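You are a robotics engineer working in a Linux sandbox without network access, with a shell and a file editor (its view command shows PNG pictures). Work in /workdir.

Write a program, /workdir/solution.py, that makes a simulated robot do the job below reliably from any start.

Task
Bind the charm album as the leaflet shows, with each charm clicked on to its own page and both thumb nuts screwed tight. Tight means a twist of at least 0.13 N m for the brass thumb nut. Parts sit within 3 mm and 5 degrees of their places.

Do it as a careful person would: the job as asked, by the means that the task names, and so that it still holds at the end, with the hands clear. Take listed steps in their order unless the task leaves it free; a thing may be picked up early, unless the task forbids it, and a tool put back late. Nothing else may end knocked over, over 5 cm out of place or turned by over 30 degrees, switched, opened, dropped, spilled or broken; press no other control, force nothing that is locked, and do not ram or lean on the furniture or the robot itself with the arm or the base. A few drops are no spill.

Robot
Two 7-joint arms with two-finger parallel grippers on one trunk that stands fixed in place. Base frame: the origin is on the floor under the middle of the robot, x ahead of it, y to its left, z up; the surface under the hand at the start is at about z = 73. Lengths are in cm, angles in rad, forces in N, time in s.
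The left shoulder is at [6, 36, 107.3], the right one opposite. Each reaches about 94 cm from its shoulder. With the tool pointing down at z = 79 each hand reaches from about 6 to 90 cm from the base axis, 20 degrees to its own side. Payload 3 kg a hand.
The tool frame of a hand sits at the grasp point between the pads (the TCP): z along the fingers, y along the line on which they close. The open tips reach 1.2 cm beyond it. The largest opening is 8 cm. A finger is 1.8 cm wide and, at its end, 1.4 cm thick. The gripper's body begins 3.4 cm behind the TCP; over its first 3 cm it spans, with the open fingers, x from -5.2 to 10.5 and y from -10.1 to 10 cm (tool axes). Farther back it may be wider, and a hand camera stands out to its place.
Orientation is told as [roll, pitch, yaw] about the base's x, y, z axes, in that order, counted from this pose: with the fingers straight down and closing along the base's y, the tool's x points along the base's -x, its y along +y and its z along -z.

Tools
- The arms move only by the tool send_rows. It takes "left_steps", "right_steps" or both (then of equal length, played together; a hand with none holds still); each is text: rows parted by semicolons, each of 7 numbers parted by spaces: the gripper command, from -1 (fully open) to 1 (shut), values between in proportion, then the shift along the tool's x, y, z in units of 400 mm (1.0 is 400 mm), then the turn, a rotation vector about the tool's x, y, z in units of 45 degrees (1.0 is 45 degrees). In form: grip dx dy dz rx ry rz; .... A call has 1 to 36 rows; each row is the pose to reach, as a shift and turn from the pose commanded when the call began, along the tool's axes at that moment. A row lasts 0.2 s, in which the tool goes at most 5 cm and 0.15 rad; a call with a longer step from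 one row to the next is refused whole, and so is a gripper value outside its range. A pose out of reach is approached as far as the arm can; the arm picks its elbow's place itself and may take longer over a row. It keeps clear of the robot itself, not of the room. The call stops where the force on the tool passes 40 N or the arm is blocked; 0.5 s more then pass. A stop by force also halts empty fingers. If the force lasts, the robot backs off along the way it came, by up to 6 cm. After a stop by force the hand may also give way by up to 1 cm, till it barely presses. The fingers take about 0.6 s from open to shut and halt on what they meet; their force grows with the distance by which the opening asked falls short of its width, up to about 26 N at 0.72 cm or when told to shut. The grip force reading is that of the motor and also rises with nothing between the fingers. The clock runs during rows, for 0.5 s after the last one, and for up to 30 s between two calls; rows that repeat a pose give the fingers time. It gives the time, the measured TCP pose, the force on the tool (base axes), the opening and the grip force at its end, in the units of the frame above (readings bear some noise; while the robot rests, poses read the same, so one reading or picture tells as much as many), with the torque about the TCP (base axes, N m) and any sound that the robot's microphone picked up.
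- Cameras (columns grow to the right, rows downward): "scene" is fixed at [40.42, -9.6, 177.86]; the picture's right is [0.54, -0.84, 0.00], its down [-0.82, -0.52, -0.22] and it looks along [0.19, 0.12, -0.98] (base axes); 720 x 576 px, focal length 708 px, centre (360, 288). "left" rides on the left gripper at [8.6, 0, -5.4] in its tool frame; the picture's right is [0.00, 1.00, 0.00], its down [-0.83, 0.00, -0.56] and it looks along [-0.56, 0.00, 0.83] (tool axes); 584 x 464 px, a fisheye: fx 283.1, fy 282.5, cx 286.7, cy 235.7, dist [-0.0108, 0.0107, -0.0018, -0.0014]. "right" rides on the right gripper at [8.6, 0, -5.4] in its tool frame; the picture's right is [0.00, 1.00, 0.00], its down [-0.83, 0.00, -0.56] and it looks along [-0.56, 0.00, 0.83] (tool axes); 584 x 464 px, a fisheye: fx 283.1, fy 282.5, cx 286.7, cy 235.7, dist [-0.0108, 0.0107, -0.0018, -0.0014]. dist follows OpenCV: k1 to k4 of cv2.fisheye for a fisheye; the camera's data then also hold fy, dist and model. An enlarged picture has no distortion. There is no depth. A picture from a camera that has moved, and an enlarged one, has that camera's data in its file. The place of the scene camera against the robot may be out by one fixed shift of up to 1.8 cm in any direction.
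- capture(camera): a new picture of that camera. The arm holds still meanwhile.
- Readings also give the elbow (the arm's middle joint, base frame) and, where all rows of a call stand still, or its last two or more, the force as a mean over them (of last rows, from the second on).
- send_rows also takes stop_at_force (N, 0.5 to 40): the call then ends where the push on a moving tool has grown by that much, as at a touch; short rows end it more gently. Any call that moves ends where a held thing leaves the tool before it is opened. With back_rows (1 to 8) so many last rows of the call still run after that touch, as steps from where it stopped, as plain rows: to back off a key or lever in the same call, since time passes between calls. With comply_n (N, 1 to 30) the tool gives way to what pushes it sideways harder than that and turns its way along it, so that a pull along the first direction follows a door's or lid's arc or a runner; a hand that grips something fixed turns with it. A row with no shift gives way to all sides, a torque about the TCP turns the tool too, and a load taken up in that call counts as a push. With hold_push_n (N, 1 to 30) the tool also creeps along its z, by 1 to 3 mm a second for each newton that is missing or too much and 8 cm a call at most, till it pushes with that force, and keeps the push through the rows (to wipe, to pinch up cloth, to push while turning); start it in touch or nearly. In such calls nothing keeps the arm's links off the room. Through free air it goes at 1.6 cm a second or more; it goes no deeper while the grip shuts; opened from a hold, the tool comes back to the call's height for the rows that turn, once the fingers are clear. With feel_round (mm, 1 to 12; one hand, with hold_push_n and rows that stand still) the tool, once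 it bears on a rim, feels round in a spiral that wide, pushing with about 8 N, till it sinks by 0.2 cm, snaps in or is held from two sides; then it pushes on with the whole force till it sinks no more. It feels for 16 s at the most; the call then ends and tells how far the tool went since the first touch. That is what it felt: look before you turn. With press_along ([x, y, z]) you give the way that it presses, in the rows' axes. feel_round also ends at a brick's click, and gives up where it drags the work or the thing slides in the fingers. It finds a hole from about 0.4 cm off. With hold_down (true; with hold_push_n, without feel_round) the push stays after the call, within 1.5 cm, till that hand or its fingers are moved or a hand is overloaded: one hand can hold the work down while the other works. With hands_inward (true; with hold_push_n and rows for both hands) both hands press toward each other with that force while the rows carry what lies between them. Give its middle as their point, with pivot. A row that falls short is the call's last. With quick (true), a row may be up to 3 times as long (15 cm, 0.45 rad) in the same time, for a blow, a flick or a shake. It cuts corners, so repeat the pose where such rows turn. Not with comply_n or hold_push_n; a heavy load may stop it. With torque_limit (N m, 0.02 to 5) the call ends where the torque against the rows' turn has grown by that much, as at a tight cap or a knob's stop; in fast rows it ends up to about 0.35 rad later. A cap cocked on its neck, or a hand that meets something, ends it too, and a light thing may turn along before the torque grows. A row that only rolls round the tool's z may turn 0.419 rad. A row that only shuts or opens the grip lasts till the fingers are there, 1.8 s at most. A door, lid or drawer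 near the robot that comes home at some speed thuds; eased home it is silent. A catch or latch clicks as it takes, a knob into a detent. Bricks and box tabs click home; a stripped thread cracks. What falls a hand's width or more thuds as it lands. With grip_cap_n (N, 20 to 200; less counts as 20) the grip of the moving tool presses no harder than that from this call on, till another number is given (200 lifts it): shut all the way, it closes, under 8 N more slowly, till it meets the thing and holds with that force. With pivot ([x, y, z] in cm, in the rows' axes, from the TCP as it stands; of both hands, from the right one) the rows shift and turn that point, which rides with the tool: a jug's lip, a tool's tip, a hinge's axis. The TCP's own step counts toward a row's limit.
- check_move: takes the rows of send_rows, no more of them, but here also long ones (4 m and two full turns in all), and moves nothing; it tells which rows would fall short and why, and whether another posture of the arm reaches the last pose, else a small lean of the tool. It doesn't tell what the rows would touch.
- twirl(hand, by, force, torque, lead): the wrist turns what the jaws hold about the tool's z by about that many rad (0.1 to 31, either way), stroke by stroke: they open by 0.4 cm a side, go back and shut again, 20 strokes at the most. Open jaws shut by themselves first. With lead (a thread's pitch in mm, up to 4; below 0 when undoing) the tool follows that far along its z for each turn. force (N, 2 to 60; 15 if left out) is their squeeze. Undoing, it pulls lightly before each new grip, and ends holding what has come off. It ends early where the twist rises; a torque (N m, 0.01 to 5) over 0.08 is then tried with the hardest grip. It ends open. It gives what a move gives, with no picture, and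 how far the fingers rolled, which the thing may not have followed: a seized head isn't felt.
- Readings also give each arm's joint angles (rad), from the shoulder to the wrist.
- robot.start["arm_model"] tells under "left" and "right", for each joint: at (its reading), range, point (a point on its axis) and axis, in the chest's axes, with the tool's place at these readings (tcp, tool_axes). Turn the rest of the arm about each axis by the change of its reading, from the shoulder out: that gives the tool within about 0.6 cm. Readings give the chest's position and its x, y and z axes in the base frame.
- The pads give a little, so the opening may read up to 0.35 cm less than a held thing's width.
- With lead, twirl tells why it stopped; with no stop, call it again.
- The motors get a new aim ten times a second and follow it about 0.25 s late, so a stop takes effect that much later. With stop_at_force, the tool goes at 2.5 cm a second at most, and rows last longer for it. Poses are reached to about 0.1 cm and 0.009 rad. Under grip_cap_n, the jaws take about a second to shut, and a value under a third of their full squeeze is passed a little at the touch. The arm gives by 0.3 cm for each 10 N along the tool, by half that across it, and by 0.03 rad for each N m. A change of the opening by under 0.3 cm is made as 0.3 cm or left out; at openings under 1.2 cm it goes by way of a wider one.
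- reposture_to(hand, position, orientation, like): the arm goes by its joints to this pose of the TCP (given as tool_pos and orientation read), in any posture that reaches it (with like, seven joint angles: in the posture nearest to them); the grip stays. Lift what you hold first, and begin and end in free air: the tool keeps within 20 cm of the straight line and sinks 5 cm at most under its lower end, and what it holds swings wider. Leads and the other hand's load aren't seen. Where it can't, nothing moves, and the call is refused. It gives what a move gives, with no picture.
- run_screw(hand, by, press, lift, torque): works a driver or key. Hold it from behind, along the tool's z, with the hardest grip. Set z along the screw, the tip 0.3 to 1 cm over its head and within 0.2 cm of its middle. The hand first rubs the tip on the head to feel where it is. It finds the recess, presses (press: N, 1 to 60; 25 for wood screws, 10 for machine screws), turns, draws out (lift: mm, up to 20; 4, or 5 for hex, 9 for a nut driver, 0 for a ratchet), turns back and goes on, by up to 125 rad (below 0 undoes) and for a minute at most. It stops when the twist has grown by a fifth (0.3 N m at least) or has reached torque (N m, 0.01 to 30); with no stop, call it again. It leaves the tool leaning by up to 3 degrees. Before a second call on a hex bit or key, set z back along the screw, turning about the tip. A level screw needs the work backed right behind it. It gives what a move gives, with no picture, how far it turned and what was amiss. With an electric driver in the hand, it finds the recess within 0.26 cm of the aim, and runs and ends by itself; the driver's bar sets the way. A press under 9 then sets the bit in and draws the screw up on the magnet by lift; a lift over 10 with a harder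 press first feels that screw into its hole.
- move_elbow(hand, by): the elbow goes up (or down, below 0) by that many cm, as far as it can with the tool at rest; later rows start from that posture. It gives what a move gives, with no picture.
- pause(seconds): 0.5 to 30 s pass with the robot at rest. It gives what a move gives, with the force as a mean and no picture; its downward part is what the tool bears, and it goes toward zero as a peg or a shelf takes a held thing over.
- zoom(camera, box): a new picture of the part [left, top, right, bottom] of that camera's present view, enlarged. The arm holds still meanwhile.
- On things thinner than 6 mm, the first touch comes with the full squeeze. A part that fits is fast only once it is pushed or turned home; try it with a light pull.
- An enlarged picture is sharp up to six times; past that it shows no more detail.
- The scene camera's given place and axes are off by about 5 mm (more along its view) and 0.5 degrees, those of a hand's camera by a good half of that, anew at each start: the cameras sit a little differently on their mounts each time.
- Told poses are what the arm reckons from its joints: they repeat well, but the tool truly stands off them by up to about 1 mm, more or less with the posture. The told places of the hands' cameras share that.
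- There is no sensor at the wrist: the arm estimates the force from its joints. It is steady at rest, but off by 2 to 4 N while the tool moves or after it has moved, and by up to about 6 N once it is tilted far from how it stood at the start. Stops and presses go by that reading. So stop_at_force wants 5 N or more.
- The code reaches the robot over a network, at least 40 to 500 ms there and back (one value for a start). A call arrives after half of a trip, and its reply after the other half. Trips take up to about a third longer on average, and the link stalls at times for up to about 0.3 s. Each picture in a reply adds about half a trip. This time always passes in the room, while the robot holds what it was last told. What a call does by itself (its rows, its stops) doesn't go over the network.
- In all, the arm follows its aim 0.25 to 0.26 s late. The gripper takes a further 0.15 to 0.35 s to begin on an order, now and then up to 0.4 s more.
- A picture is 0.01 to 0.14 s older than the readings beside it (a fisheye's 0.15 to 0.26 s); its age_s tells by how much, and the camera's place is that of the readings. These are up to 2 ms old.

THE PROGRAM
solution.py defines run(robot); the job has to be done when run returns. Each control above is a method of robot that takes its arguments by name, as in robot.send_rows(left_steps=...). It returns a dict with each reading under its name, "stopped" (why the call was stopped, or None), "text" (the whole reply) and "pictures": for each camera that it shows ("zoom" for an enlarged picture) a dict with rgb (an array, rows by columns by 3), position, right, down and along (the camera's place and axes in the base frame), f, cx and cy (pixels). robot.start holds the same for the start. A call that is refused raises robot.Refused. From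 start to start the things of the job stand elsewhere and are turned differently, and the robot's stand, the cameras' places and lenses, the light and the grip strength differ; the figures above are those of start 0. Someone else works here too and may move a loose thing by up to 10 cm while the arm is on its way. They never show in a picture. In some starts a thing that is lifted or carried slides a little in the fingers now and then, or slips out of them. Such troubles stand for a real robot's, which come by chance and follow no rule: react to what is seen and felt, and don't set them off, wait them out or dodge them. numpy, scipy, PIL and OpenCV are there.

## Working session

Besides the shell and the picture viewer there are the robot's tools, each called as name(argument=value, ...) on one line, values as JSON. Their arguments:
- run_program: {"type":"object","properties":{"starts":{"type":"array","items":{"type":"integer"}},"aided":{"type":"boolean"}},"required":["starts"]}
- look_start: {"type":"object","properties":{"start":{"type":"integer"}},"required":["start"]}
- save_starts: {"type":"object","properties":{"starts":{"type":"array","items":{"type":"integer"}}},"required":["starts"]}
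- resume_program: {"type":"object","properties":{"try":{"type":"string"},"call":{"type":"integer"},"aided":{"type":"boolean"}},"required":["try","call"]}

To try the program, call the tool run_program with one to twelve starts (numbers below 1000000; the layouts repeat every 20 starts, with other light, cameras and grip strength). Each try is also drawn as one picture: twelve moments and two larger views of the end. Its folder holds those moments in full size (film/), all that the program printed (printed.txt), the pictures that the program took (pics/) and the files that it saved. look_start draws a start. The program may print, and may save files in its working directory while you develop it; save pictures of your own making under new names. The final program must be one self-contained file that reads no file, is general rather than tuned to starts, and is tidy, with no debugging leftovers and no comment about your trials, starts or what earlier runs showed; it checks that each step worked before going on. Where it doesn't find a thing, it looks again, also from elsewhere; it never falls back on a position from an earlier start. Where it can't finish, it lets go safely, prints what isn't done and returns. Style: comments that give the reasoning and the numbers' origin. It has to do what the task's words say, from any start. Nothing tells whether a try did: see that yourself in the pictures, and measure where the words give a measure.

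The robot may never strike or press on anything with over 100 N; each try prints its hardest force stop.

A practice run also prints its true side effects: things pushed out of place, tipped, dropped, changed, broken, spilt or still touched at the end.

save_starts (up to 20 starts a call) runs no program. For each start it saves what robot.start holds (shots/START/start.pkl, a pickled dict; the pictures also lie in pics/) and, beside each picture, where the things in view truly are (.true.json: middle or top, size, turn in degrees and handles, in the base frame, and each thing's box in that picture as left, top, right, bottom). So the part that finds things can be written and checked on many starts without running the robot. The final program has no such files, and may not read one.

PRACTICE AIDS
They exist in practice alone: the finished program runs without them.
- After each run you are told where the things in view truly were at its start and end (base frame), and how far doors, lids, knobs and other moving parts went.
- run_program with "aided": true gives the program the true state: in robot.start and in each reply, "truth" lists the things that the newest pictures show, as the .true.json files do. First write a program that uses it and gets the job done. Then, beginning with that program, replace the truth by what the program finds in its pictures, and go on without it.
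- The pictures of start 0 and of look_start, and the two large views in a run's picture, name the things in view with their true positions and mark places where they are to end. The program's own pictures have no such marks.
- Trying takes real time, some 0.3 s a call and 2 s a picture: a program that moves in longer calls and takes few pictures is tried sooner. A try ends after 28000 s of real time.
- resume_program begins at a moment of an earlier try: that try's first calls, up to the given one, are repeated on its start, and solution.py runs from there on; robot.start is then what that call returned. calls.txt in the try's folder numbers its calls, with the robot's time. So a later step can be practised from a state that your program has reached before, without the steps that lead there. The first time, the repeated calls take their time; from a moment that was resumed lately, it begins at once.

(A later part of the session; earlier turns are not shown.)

```bash
cd /workdir && cat src/s5_plan.py src/s6_survey.py
```

```text
# --------------------------------------------------------------------------- choosing grasps

# tool: the pose at which the jaws shut; width: the part between them; spare: the room on each side before;
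# load: the part's pose in the tool's frame once the jaws have squared it up.
Grasp = namedtuple("Grasp", "cost hand tool width spare load")
LEANS = (0, 10, -10, 20, -20, 30, -30, 40, -40)
# Places (x, z) on the pad at which the middle of a part's wall may lie. The pad spans 1.8 by 1.7 cm.
BITES = grid(span(0.6, 0.2), [0], np.arange(0.35, 1.11, 0.05))
# Opening of each jaw on letting go.
RELEASE = 0.3


def is_flat(frame):
    return tilt(frame) < 4


def upright(frame):
    return frame if frame[2, 2] >= 0 else frame @ turn("x", 180)


def leant(yaw, lean):
    """The tool turned by yaw, then leant about its closing line, which thus stays level."""
    return turn("z", yaw) @ DOWN @ turn("y", lean)


def strain(hand, tool):
    """The cost of a pose near the end of the arm's reach or the wrist's range, where it is least exact."""
    return max(0.0, hand.stretch(tool) - 66) / 2 + (hand.wrist(tool)[1] / 130) ** 4


def best_bite(part, terrain, turned, pinch):
    """Sets the turned tool on a pinch (a frame whose x runs through both walls) as deep as there is room."""
    shape, rotation, middle = part.shape, turned[:3, :3], pinch[:3, 3]
    half = (apply(inv(pinch), part.solid())[:, 0]).max()
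    width = 2 * np.abs((part.solid() - middle) @ rotation[:, 1]).max()
    walls = BITES + np.array([[1], [-1]])[:, None] * (half * pinch[:3, 0] @ rotation) * (1, 0, 1)
    fits = ((np.abs(walls[..., 0]) < 0.65) & (np.abs(walls[..., 2] - 0.35) < 0.76)).all(0)
    costs = 4 * norm(walls - (0, 0, 0.35), axis=2).max(0) + 2 * np.abs(BITES[:, 0])
    places = middle - BITES @ rotation.T
    if is_flat(part.frame):
        # On the album the tips have to stay over what the part is put on; beside a page there is room.
        lowest = places[:, 2] + (finger_skin(width) @ rotation[2]).min()
        fits &= lowest > middle[2] - shape.thick / 2 + {PAGE: -0.55, STRIP: 0.08, NUT: 0.24}.get(shape, 0.14)
    options = []
    for spare, price in ((0.7, 0.0), (0.4, 1.0), (0.2, 3.0)):
        sunk = terrain.sunk(places[fits][:, None] + finger_skin(width, spare) @ rotation.T, terrain.tight)
        options += [(cost + price, place, spare) for cost, place, depth in zip(costs[fits], places[fits], sunk)
                    if depth < (-0.03 if shape is PAGE else -0.08)]
        if options:
            break
    if not options:
        return None
    cost, place, spare = min(options, key=lambda option: option[0])
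    tool = pose(place, rotation)
    held = inv(tool) @ pinch
    squared = twist(np.r_[held[:3, 3], np.cross(held[:3, 0], (0, np.sign(held[1, 0]), 0))]) @ pose(rotation=held[:3, :3])
    return Grasp(cost, None, tool, width, spare, squared @ inv(pinch) @ part.frame)


def grasps(part, hands, terrain):
    """The ways to take a part that touch nothing else, cheapest first."""
    found = []
    for number, (angle, offset) in enumerate(part.shape.pinches):
        pinch = part.frame @ turn("z", angle) @ pose((0, offset, 0))
        slope = np.degrees(np.arcsin(abs(pinch[2, 0])))
        if slope > (35 if part.shape is STRIP else 16):
            continue
        # A strip or a page is best held by its first pinch, which runs through both holes: then a
        # push of the posts can't pivot it between the pads.
        price = slope / 5 + (3 + abs(offset) / 2 if number and len(part.shape.holes) > 1 else 0)
        for side, lean in grid((90, -90), LEANS[:-2] if part.shape is PAGE else LEANS):
            turned = leant(heading(pinch) + side, lean)
            near = pose(pinch[:3, 3]) @ turned @ pose((0, 0, -0.8))
            able = [hand for hand in hands if hand.reaches(near)]
            grasp = able and terrain.body_lift(near) < 0.6 and best_bite(part, terrain, turned, pinch)
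            if grasp and terrain.lift(grasp.tool, grasp.width, grasp.spare) < 0:
                cost = grasp.cost + price + (lean / 20) ** 2
                found += [grasp._replace(cost=cost + strain(hand, grasp.tool), hand=hand) for hand in able]
    return sorted(found, key=lambda grasp: grasp.cost)


def entry(part):
    """How high over its seat a part is when it first meets the posts or the pin."""
    return PIN_HEIGHT if part.page else POST_HEIGHT - part.seat[2, 3] + part.shape.thick / 2


def placing(part, hand, load, width, seat, terrain):
    """The best way to bring a held part to its seat, or None.

    Gives the cost, the tool's pose with the part on the seat, and how far over that the hand has to let
    go because its body would meet the posts. Once past their ledge, a strip or a page slides down by
    itself; a charm or a nut has to be brought all the way.
    """
    shape = part.shape
    most = np.clip(entry(part) - LEDGE - 0.4, 0.0, 2.2) if len(shape.holes) > 1 else 0.0
    if shape is NUT and (tilt(load) > 3 or norm(load[:2, 3]) > 0.2):
        return None
    if shape is PAGE and abs(apply(inv(load), (0, 0, 0.4))[0] - SPINE_X) > 1.2:
        return None
    options = []
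    for spin in np.arange(0, 360, shape.period or 15):
        # Strips, charms and nuts are alike on both faces.
        tool = seat @ turn("z", spin) @ inv(load if load[2, 2] < 0 or shape is PAGE else load @ turn("x", 180))
        if tool[2, 2] > -0.7 or abs(tool[2, 1]) > 0.15 or not hand.reaches(tool):
            continue
        short = max(0.0, terrain.lift(tool, width, RELEASE))
        if short <= most:
            turning = apart(hand.tool, tool)[1] / 60 if hand.part else 0.0
            options.append((strain(hand, tool) + short + terrain.crowding(tool) + turning, tool, short))
    return min(options, key=lambda option: option[0], default=None)


def levelling(load):
    """The leans at which a held part may be let go over the board, best first, with its tilt then.

    From 35 degrees even a nut, the tallest part, still falls on to its face.
    """
    options = [(lean, tilt(leant(0, lean) @ load)) for lean in range(-40, 41, 2)]
    return sorted((option for option in options if option[1] < 35), key=lambda option: option[1] + option[0] ** 2 / 100)


def direct_plans(part, seat, terrain, options):
    """Those of the grasps from which the part can go straight to its seat, with the cost of that added."""
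    best = np.inf
    for grasp in options:
        if grasp.cost > best:
            break
        way = placing(part, grasp.hand, grasp.load, grasp.width, seat, terrain)
        if way:
            best = min(best, grasp.cost + way[0])
            yield grasp._replace(cost=grasp.cost + way[0])


def plans(part, hands, seat, terrain):
    """Grasps for a part, best first. One after which it has to be laid down and taken anew costs 8 more."""
    options = grasps(part, hands, terrain)
    found = list(direct_plans(part, seat, terrain, options[:60]))
    for grasp in options[:40]:
        if found and grasp.cost + 8 > min(other.cost for other in found):
            break
        for _, left in levelling(grasp.load)[:1]:
            found.append(grasp._replace(cost=grasp.cost + 8 + left / 10 + (20 if part.shape is PAGE else 0)))
    return sorted(found, key=lambda grasp: grasp.cost)


def way_out(part, grasp, terrain):
    """The sideways shift that a part needs before it can rise, as when it lies under a page's corner."""
    top = at_height(part.solid()[:, :2], part.solid()[:, 2].max() + 0.05)
    for shift in at_height(np.vstack([(0, 0)] + [polar(far, np.arange(0, 360, 30)) for far in (0.4, 0.8, 1.3, 2)])):
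        if (terrain.sunk(top + shift, terrain.tight if shift.any() else terrain.heights) < 0
                and terrain.lift(pose(shift) @ grasp.tool, grasp.width) < 0):
            return shift
    return np.zeros(3)


# --------------------------------------------------------------------------- finding things

def outline(corners, frame):
    ends = apply(frame, at_height(corners))
    return list(zip(ends, np.roll(ends, -1, 0)))


# The board's rim with the back cover and the pages on their rails; a page that is gone does little harm.
BOARD_EDGES = Lines(outline(block(BOARD_LOW, BOARD_HIGH)[[0, 1, 3, 2]], pose(UP * BOARD_Z))
                    + outline(PAGE.corners, np.eye(4))
                    + [edge for rails in RAILS.values() for edge in outline(PAGE.corners, raised(rails, 0.15))], 1.0)
# The leaflet's foot and sides, and the printed lines between its panels.
LEAFLET_EDGES = Lines(apply(turn("x", LEAFLET_SLOPE), np.array(
    [((-21.2, y, 0), (21.2, y, 0)) for y in (0, 0.7, 9.4)]
    + [((x, 0, 0), (x, 18, 0)) for x in (-21.2, -20.2, -12.1, -4.0, 8.1, 20.3, 21.2)])), 0.6)


def coloured(view, colour, greys):
    """A mask of the picture's places that have that colour."""
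    tones = view.tones(greys)
    mask = np.zeros(tones[0].shape, bool)
    for ranges in COLOURS[colour]:
        mask |= np.all([(tone >= low) & (tone <= high)
                        for tone, low, high in zip(tones, ranges[::2], ranges[1::2])], 0)
    if colour == "white":
        # The table is nearly as light, so white has to stand out from any longer patch or band through it.
        size = int(5 * view.scale(greys.mean(0))) | 1
        ground = np.max([cv2.morphologyEx(tones[2], cv2.MORPH_OPEN, line.astype(np.uint8)) for line in
                         (np.ones((1, size)), np.ones((size, 1)), np.eye(size), np.eye(size)[::-1])], 0)
        mask &= tones[2] - ground > 0.15
    return mask.astype(np.float32)


def colour_map(views, colour, places, greys, known=()):
    """Which of the places (rows x columns x 3) some view shows in that colour, apart from known solids."""
    result = np.zeros(places.shape[:2], np.float32)
    for view in views:
        mask = coloured(view, colour, greys)
        for solid in known:
            hull = cv2.convexHull(np.clip(view.project(solid), -3000, 3000).astype(np.int32))
            cv2.fillConvexPoly(mask, hull, 0)
            cv2.polylines(mask, [hull], True, 0, 1 + int(0.5 * view.scale(solid.mean(0))))
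        spots = view.project(places)
        seen = cv2.remap(mask, spots.astype(np.float32), None, cv2.INTER_LINEAR, borderValue=0)
        result = np.maximum(result, seen)
    return result


def sheet(xs, ys, z):
    return grid(xs, ys, [z]).reshape(len(xs), len(ys), 3)


def find_board(views, table):
    """The board's pose to a centimetre or so, from the pattern of its four bright pages; or None."""
    cell = 0.5
    places = sheet(np.arange(15, 115, cell), np.arange(-75, 75, cell), table - TABLE_Z + RAILS_Z + PAGE.thick)
    greys = places[::8, ::8].reshape(-1, 3)
    maps = {colour: cv2.blur(colour_map(views, colour, places, greys), (25, 12))
            for colour in ("blue", "yellow", "green", "pink")}
    best = (0.0, None)
    for yaw in span(30, 1) - 90:
        total = sum(np.roll(maps[colour], -np.rint(apply(turn("z", yaw), RAILS[colour][:3, 3])[:2] / cell).astype(int),
                            (0, 1)) for colour in maps)
        at = np.unravel_index(total.argmax(), total.shape)
        if total[at] > best[0]:
            best = total[at], pose((*(places[at][:2] - (cell / 2, 0)), table - TABLE_Z)) @ turn("z", yaw)
    # A whole page counts about 0.8, so this asks for more than two of them.
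    return best[1] if best[0] > 1.8 else None


def fit_board(views, board):
    frames = [raised(board, z) @ turn("z", yaw) for z, yaw in grid(span(0.3, 0.3), span(2, 0.5))]
    frame, share = locate(BOARD_EDGES, views, frames, grid(span(1.6, 0.2), span(1.6, 0.2), [0]),
                          LEVEL * (1, 1, 5, 0.01, 0.01, 1), 0.2, 2)
    return frame if share > 0.5 else None


def fit_leaflet(views, board):
    frames = [board @ pose((x, y, LEAFLET_Z)) @ turn("z", yaw)
              for x, y, yaw in grid(span(12, 4), BOARD_HIGH[1] + np.array([2, 6]), span(10, 1))]
    frame, share = locate(LEAFLET_EDGES, views, frames, grid(span(2, 0.25), span(2, 0.25), [0]),
                          LEVEL * (1, 1, 0.1, 0.01, 0.01, 1), 0.25, 5)
    return frame if share > 0.45 else None


def fit_loose(bench, shape, views, place, reach, step=0.2):
    """Fits a part within reach (cm) of a place: lying flat on the board or the table, or else any way up.

    Gives its pose, the share of its edge that fits, and whether it is the flat fit.
    """
    around = place + shape.radius * np.vstack([np.eye(3), -np.eye(3)])
    views = sorted((view for view in views if view.shows(around).mean() > 0.6),
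                   key=lambda view: norm(view.camera[:2, 3] - place[:2]))[:2]
    if not views:
        return None, 0.0, False
    frames = spins(shape, pose((*place[:2], bench.floor(place) + shape.thick / 2)))
    flat, flat_share = locate(shape, views, frames, grid(span(reach, 0.12), span(reach, 0.12), [0]), LEVEL, 0.12)
    if flat_share > 0.7 and bench.bears(shape, flat):
        return flat, flat_share, True
    shifts = grid(span(reach, step), span(reach, step), span(1.0, 1.5 * step))
    frame, share = locate(shape, views, any_way_up(shape, place, 2.5 * step), shifts, LOOSE, step, 6)
    if flat_share > share - 0.05 and bench.bears(shape, flat):
        return flat, flat_share, True
    return frame, share, False


def find_parts(bench, views, height=None):
    """Looks for the lost parts, first by colour, then by shape.

    Pages and the album, whose print has the parts' colours, are left out, unless a height (in the
    board's frame) is given at which to look on top of things.
    """
    cell = 0.2
    xs = np.arange(BOARD_LOW[0] - 8, BOARD_HIGH[0] + 12, cell)
    ys = np.arange(BOARD_LOW[1] - 6, BOARD_HIGH[1] + 10, cell)
    places = apply(bench.board, sheet(xs, ys, BOARD_Z + 0.4 if height is None else height))
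    greys = apply(bench.board, grid(span(39, 1), np.arange(-17, 13), [BOARD_Z]))
    for colour in dict.fromkeys(part.colour for part in bench.parts):
        lost = [part for part in bench.parts if part.colour == colour and part.frame is None and not part.held]
        if not lost:
            continue
        known = [part.solid() for part in bench.parts if part.frame is not None
                 and (height is None or part.colour == colour and not part.bound)]
        known += [np.vstack(bench.leaflet_solids()[::12])] + (bench.jig_solids() if height is None else [])
        seen = colour_map(views, colour, places, greys, known)
        shapes = {part.shape for part in lost}
        radius = max(shape.radius for shape in shapes)
        size = 25 if PAGE in shapes else 7
        fits = []
        for _ in range(len(lost) + 3):
            cover = cv2.blur(seen, (size, size))
            at = np.unravel_index(cover.argmax(), cover.shape)
            if cover[at] < 0.25 or sum(fit[0] > 1.1 for fit in fits) >= len(lost):
                break
            # The middle of the patch round that peak is the first guess of the part's middle.
            away = norm(places - places[at], axis=2)
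            place = np.average(places.reshape(-1, 3), 0, (seen * (away < 1.3 * radius)).ravel())
            frame, share, flat, shape = max(((*fit_loose(bench, shape, views, place, 0.8 + radius / 4), shape)
                                             for shape in shapes), key=lambda fit: fit[1] + 0.1 * fit[2])
            if share > 0.5:
                face = apply(inv(bench.board) @ frame, 0.7 * shape.solid)
                fill = sample(seen, ((face[None, :, :2] - (xs[0], ys[0])) / cell)[..., ::-1]).mean()
                bound = any(part.bound and apart(part.frame, frame)[0] < 0.7 for part in bench.parts)
                if fill > 0.35 and not bound:
                    fits.append((share + 0.1 * flat + 0.2 * fill, frame, flat, shape))
                    seen[(np.abs(apply(inv(frame), places)) < shape.box() + (0.8, 0.8, 2.0)).all(2)] = 0
            seen[away < 1.2] = 0
        for score, frame, flat, shape in sorted(fits, key=lambda fit: -fit[0]):
            part = next((part for part in lost if part.shape is shape and part.frame is None), None)
            if part and all(other.frame is None or apart(other.frame, frame)[0] > 1.4 for other in lost):
                part.frame, part.rough = upright(frame), not flat
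                debug("found", part.name, score, apply(inv(bench.board), frame[:3, 3]), tilt(frame), flat)
```

```bash
cd /workdir && cat src/s7_job.py; cat exp/dbg.py; cat mk.sh
```

```text
# --------------------------------------------------------------------------- the job

class Job:
    def __init__(self, robot):
        self.robot = robot
        self.hands = [Hand(robot, "left"), Hand(robot, "right")]
        self.bench = Bench([])
        self.active = None
        self.stack = 0.0

    # ----- moving about

    def use(self, hand):
        """One arm works at a time; the other waits at its own side."""
        for other in self.hands:
            if other is not hand and apart(other.tool, other.home)[0] > 2:
                self.travel(other, other.home)

    def clearance(self, hand, tool, terrain):
        lift = terrain.lift(tool, hand.gap, max(0.0, hand.opening - hand.gap) / 2)
        if hand.part:
            lift = max(lift, terrain.sunk(apply(tool @ hand.load, hand.part.shape.solid), terrain.wide))
        return -lift

    def travel(self, hand, goal):
        """Goes up, across and down, 1.5 cm over everything and no higher, so what slips out falls little."""
        terrain = self.bench.terrain(without=hand.part)
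        stops = [hand.tool] + hand.way([goal], 3.5, 0.135)
        fine = [hand.tool] + hand.way(stops[1:], 0.9, 0.04)
        needs = np.array([tool[2, 3] + max(0.0, 1.5 - self.clearance(hand, tool, terrain)) for tool in fine])
        reach = len(fine) // (len(stops) - 1) + 1
        for i, at in enumerate(np.linspace(0, len(fine) - 1, len(stops)).round().astype(int)):
            near = slice(max(0, at - reach), at + reach + 1)
            low = [need for need, tool in zip(needs[near], fine[near]) if need > tool[2, 3]]
            stops[i] = raised(stops[i], max(low + [stops[i][2, 3]]) - stops[i][2, 3])
        # The arm cuts corners, so it dwells at the top of a climb and of a descent.
        first = [stops[0]] * 2 if stops[0][2, 3] > hand.tool[2, 3] + 0.1 else []
        last = [stops[-1], goal] if stops[-1][2, 3] > goal[2, 3] + 0.1 else []
        stopped = hand.move(*first, *stops[1:], *last, step=4.8)
        if stopped:
            raise Trouble(f"the {hand.side} arm was stopped on its way: {stopped}")

    def looks(self, hand, points, stance, count, margin=0.8):
        """Pictures of the points from count places some way apart, the tool turned as in stance."""
        terrain = self.bench.terrain(without=hand.part)
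        middle = (points.max(0) + points.min(0)) / 2
        options = []
        for offset in grid(span(10, 2), span(10, 2), (11, 14, 18)):
            tool = pose(middle + offset - stance[:3, :3] @ hand.mount[:3, 3], stance[:3, :3])
            view = View(hand.lens, tool @ hand.mount, hand.screens(tool))
            # Some 20 degrees off the vertical a picture shows heights and still pins the place well.
            slant = np.degrees(np.arctan2(norm(offset[:2]), offset[2]))
            aside = np.degrees(np.arccos(-offset @ view.camera[:3, 2] / norm(offset)))
            if aside < 48 and hand.reaches(tool):
                options.append((20 * (1 - view.shows(points, 20).mean()) + abs(slant - 20) / 10 + aside / 30
                                + offset[2] / 4, tool))
        views, used = [], []
        for _ in range(count):
            options.sort(key=lambda option: option[0] + apart(option[1], hand.tool)[0] / 20)
            tool = next((tool for _, tool in options if all(norm((tool - u)[:2, 3]) > 5 for u in used)
                         and self.clearance(hand, tool, terrain) > 1.5), None)
            if tool is None:
                break
            used.append(tool)
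            self.travel(hand, tool)
            views.append(hand.look(points, margin))
        if not views:
            raise Trouble(f"the {hand.side} hand finds no place to look from")
        return views

    def calibrate(self, hand, page):
        """Finds the true place of a hand's camera, which is told only to about half a centimetre."""
        self.use(hand)
        shots = []
        for offset in ((0, 0, 11), (-6, 5, 11), (-6, -5, 14)):
            self.travel(hand, tool_pose(page.frame[:3, 3] + offset))
            shots.append((hand.look(page.solid(), 1.8), hand.tool))
        pads = pad_edges(hand.gap)
        sides = [View(hand.look(apply(hand.tool, (0, side * 4.6, 0.2)), 2.0).picture, hand.mount) for side in (1, -1)]
        shift, share = locate(pads, sides, [pose(p) for p in grid(*[span(1.2, 0.4)] * 3)],
                              grid(*[span(0.25, 0.05)] * 3), np.array([1, 1, 1, 0.01, 0.01, 0.01]), 0.05, 4)
        mount = inv(shift) @ hand.mount
        for view, tool in shots:
            view.camera = tool @ mount
        frames = [raised(page.frame, z) @ turn("z", yaw) for z, yaw in grid(span(0.8, 0.4), span(3, 1))]
        lying, _ = locate(PAGE, [view for view, _ in shots], frames, grid(span(1.5, 0.1), span(1.5, 0.1), [0]),
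                          LEVEL * (1, 1, 5, 1, 1, 1))
        lying = pose(lying[:3, 3]) @ turn("z", heading(lying))
        mount, lying, fit = fit_mount(mount, pads, [(view, np.eye(4)) for view in sides], lying, shots)
        debug("calibrated", hand.side, share, fit, lying[:3, 3], untwist(inv(hand.told_mount) @ mount))
        if min(share, fit) < 0.7:
            return False
        hand.mount, page.frame = mount, lying
        return True

    # ----- taking a part

    def sight(self, hand, part):
        """Looks at a part from where the hand is. Says whether it lies where it was thought to."""
        view = hand.look(part.solid(), 1.2)
        shape = part.shape
        frames = [part.frame @ turn("z", yaw) for yaw in span(4, 1 if shape is PAGE else 4)]
        doubt = LEVEL * (1, 1, 0.5, 1, 1, 1) if is_flat(part.frame) else np.array([0.15] * 3 + [0.1] * 3)
        frame, share = locate(shape, [view], frames, grid(span(0.6, 0.1), span(0.6, 0.1), [0]), doubt, guess=part.frame)
        debug("sight", part.name, share, frame[:3, 3], view=view, shape=shape, frame=frame)
        if share > 0.55:
            part.frame = frame
        return share > 0.55

    def weigh_up(self, hand):
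        """Measures how the held part sits between the pads, as it may have turned or slid there."""
        shape, expected = hand.part.shape, hand.tool @ hand.load
        view = hand.look(apply(expected, shape.solid), 1.0)
        view.screens.pop()
        load, share = held_fit(shape, view, hand.tool, hand.load)
        frame = hand.tool @ load
        debug("held", hand.part.name, share, load[:3, 3], untwist(inv(hand.load) @ load) * (1, 1, 1, 57.3, 57.3, 57.3), hand.gap,
              tool=hand.tool, load=hand.load, view=view, shape=shape, frame=frame)
        if share > 0.5:
            hand.load = load
        return share > 0.5

    def take(self, part, seat):
        """Picks a part up. Gives the hand that holds it."""
        grasp = None
        for _ in range(4):
            terrain = self.bench.terrain(without=part)
            options = plans(part, self.hands, seat, terrain)
            if not options:
                raise Trouble(f"no hand can get at the {part.name}")
            near = [option for option in options if grasp and option.hand is grasp.hand
                    and option.cost < options[0].cost + 2 and apart(option.tool, grasp.tool)[1] < 12]
            if near:
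                grasp = near[0]
                break
            grasp = options[0]
            self.use(grasp.hand)
            grasp.hand.opening = OPEN
            self.travel(grasp.hand, raised(grasp.tool, 4.0))
            if not self.sight(grasp.hand, part):
                part.frame = None
                raise Trouble(f"the {part.name} isn't where it was")
        hand = grasp.hand
        debug("grasp", part.name, hand.side, grasp.cost, grasp.width, grasp.spare, hand.wrist(grasp.tool), tilt(grasp.tool),
              (inv(grasp.tool) @ part.frame)[:3, 3])
        hand.grip(min(OPEN, grasp.width + 2 * grasp.spare))
        above = raised(grasp.tool, 1.8)
        hand.settle(above)
        stopped = hand.move(grasp.tool, step=1.0, stop_at_force=8)
        debug("down", stopped, untwist(inv(grasp.tool) @ hand.tool), hand.force)
        hand.grip(SHUT)
        debug("shut", hand.gap, hand.force)
        hand.part, hand.load = part, inv(hand.tool) @ part.frame
        stopped = hand.move(raised(hand.tool, 2.5), step=1.0)
        self.weigh_up(hand)
        part.frame = None
        return hand

    # ----- the album

    def find_posts(self, hand, stance):
        """The back cover has some play in its jig, so its posts are measured anew for each part."""
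        shape, album = Posts(self.stack), self.bench.album
        ends = apply(album, grid([SPINE_X], (-POST_Y, POST_Y), np.linspace(max(self.stack, 2.5), POST_HEIGHT, 5)))
        views = self.looks(hand, ends, stance, 2)
        frames = [album @ pose((SPINE_X, 0, 0)) @ turn("z", yaw) @ pose((-SPINE_X, 0, 0)) for yaw in span(2, 2)]
        frame, share = locate(shape, views, frames, grid(span(0.5, 0.05), span(0.5, 0.05), span(0.15, 0.05)), LEVEL, 0.05, guess=album)
        debug("posts", share, apply(frame, (SPINE_X, 0, 0)), heading(frame), view=views, shape=shape, frame=frame)
        if share < 0.5:
            raise Trouble("the posts can't be made out")
        self.bench.album = frame

    def confirm(self, hand, part, seat, stance):
        views = self.looks(hand, apply(seat, part.shape.solid[::4]), stance, 2)
        frames = [seat @ turn("z", yaw) for yaw in span(2, 1)]
        frame, share = locate(part.shape, views, frames, grid(span(0.4, 0.08), span(0.4, 0.08), span(0.4, 0.08)),
                              LOOSE * (1, 1, 1, 0.1, 0.1, 1), 0.08, guess=seat)
        debug("seated", part.name, share, frame[:3, 3], untwist(inv(seat) @ frame) * (1, 1, 1, 57.3, 57.3, 57.3), view=views, shape=part.shape, frame=frame)
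        part.frame = frame

import pickle
np.set_printoptions(precision=2,suppress=True,linewidth=170)
_N=[0]
def debug(*a,view=None,shape=None,frame=None,**extra):
    tag=''
    if view is not None:
        ims=[]
        for v in (view if isinstance(view,list) else [view]):
            im=v.rgb[...,::-1].copy()
            if shape is not None and frame is not None:
                P,_=visible_edges(shape,frame,v)
                for u in v.project(apply(frame,P)): cv2.circle(im,tuple(int(x) for x in u*16),20,(255,0,255),-1,cv2.LINE_AA,4)
            ims.append(im)
        _N[0]+=1; tag='d%03d'%_N[0]
        cv2.imwrite(tag+'_'+a[0]+'.jpg',np.hstack(ims))
        vs=view if isinstance(view,list) else [view]
        pickle.dump(dict(views=[(dict(v.picture,rgb=None,png=cv2.imencode('.jpg',v.rgb,[1,97])[1]),v.camera,v.screens) for v in vs],frame=frame,args=a,**extra),open(tag+'.pkl','wb'))
    print(tag,*[round(float(x),2) if isinstance(x,(float,np.floating)) else np.array(x) if isinstance(x,tuple) else x for x in a])
SH={'strip':STRIP,'tag':PAGE,'album':PAGE,'ring':RING,'flower':FLOWER,'hexagon':HEXAGON,'sun':SUN,'cog':COG,'thumb':NUT}
def fill(b,T):
    ref={'black':(0,-20),'blue':(9.5,-20),'green':(-9.5,-20),'yellow':(0,20),'pink':(9.5,20)}
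    t=[t for t in T if t['name'].split()[0] in ref][0]; bx,by=np.array(t['centre'][:2])-ref[t['name'].split()[0]]
    B=pose((bx+1.5,by,74.7))@turn('z',-90)
    for t in T:
        sh=SH[t['name'].split()[1]]; p=Part(t['name'],sh); c=list(t['centre'])
        if sh is PAGE: c[2]=75.15
        elif t['tilt']==0 and c[2]>74.4: c[2]=74.1+sh.thick/2
        p.frame=pose(c)@turn('z',t['yaw']+(12.75 if sh is COG else 0)); b.parts.append(p)
    b.board=B; b.album=B.copy(); b.leaflet=B@pose((0,17,-1.3))
def say(hand,t=''):
    r=hand.reply; h=hand.side
    print('  ',t,r['time'],r[h+'_tool_pos'],'F',r[h+'_wrist_force'],'M',r[h+'_moment'],'gap',r[h+'_finger_gap'],r['stopped'],{k:v for k,v in r.items() if not k.startswith(('left','right','chest')) and k not in('text','time','stopped','pictures','truth')})
#!/bin/sh
# usage: mk.sh [extra files]  -> solution.py
cat src/s[0-9]_*.py "$@" > solution.py && python3 -c "import ast;ast.parse(open('solution.py').read())"
```

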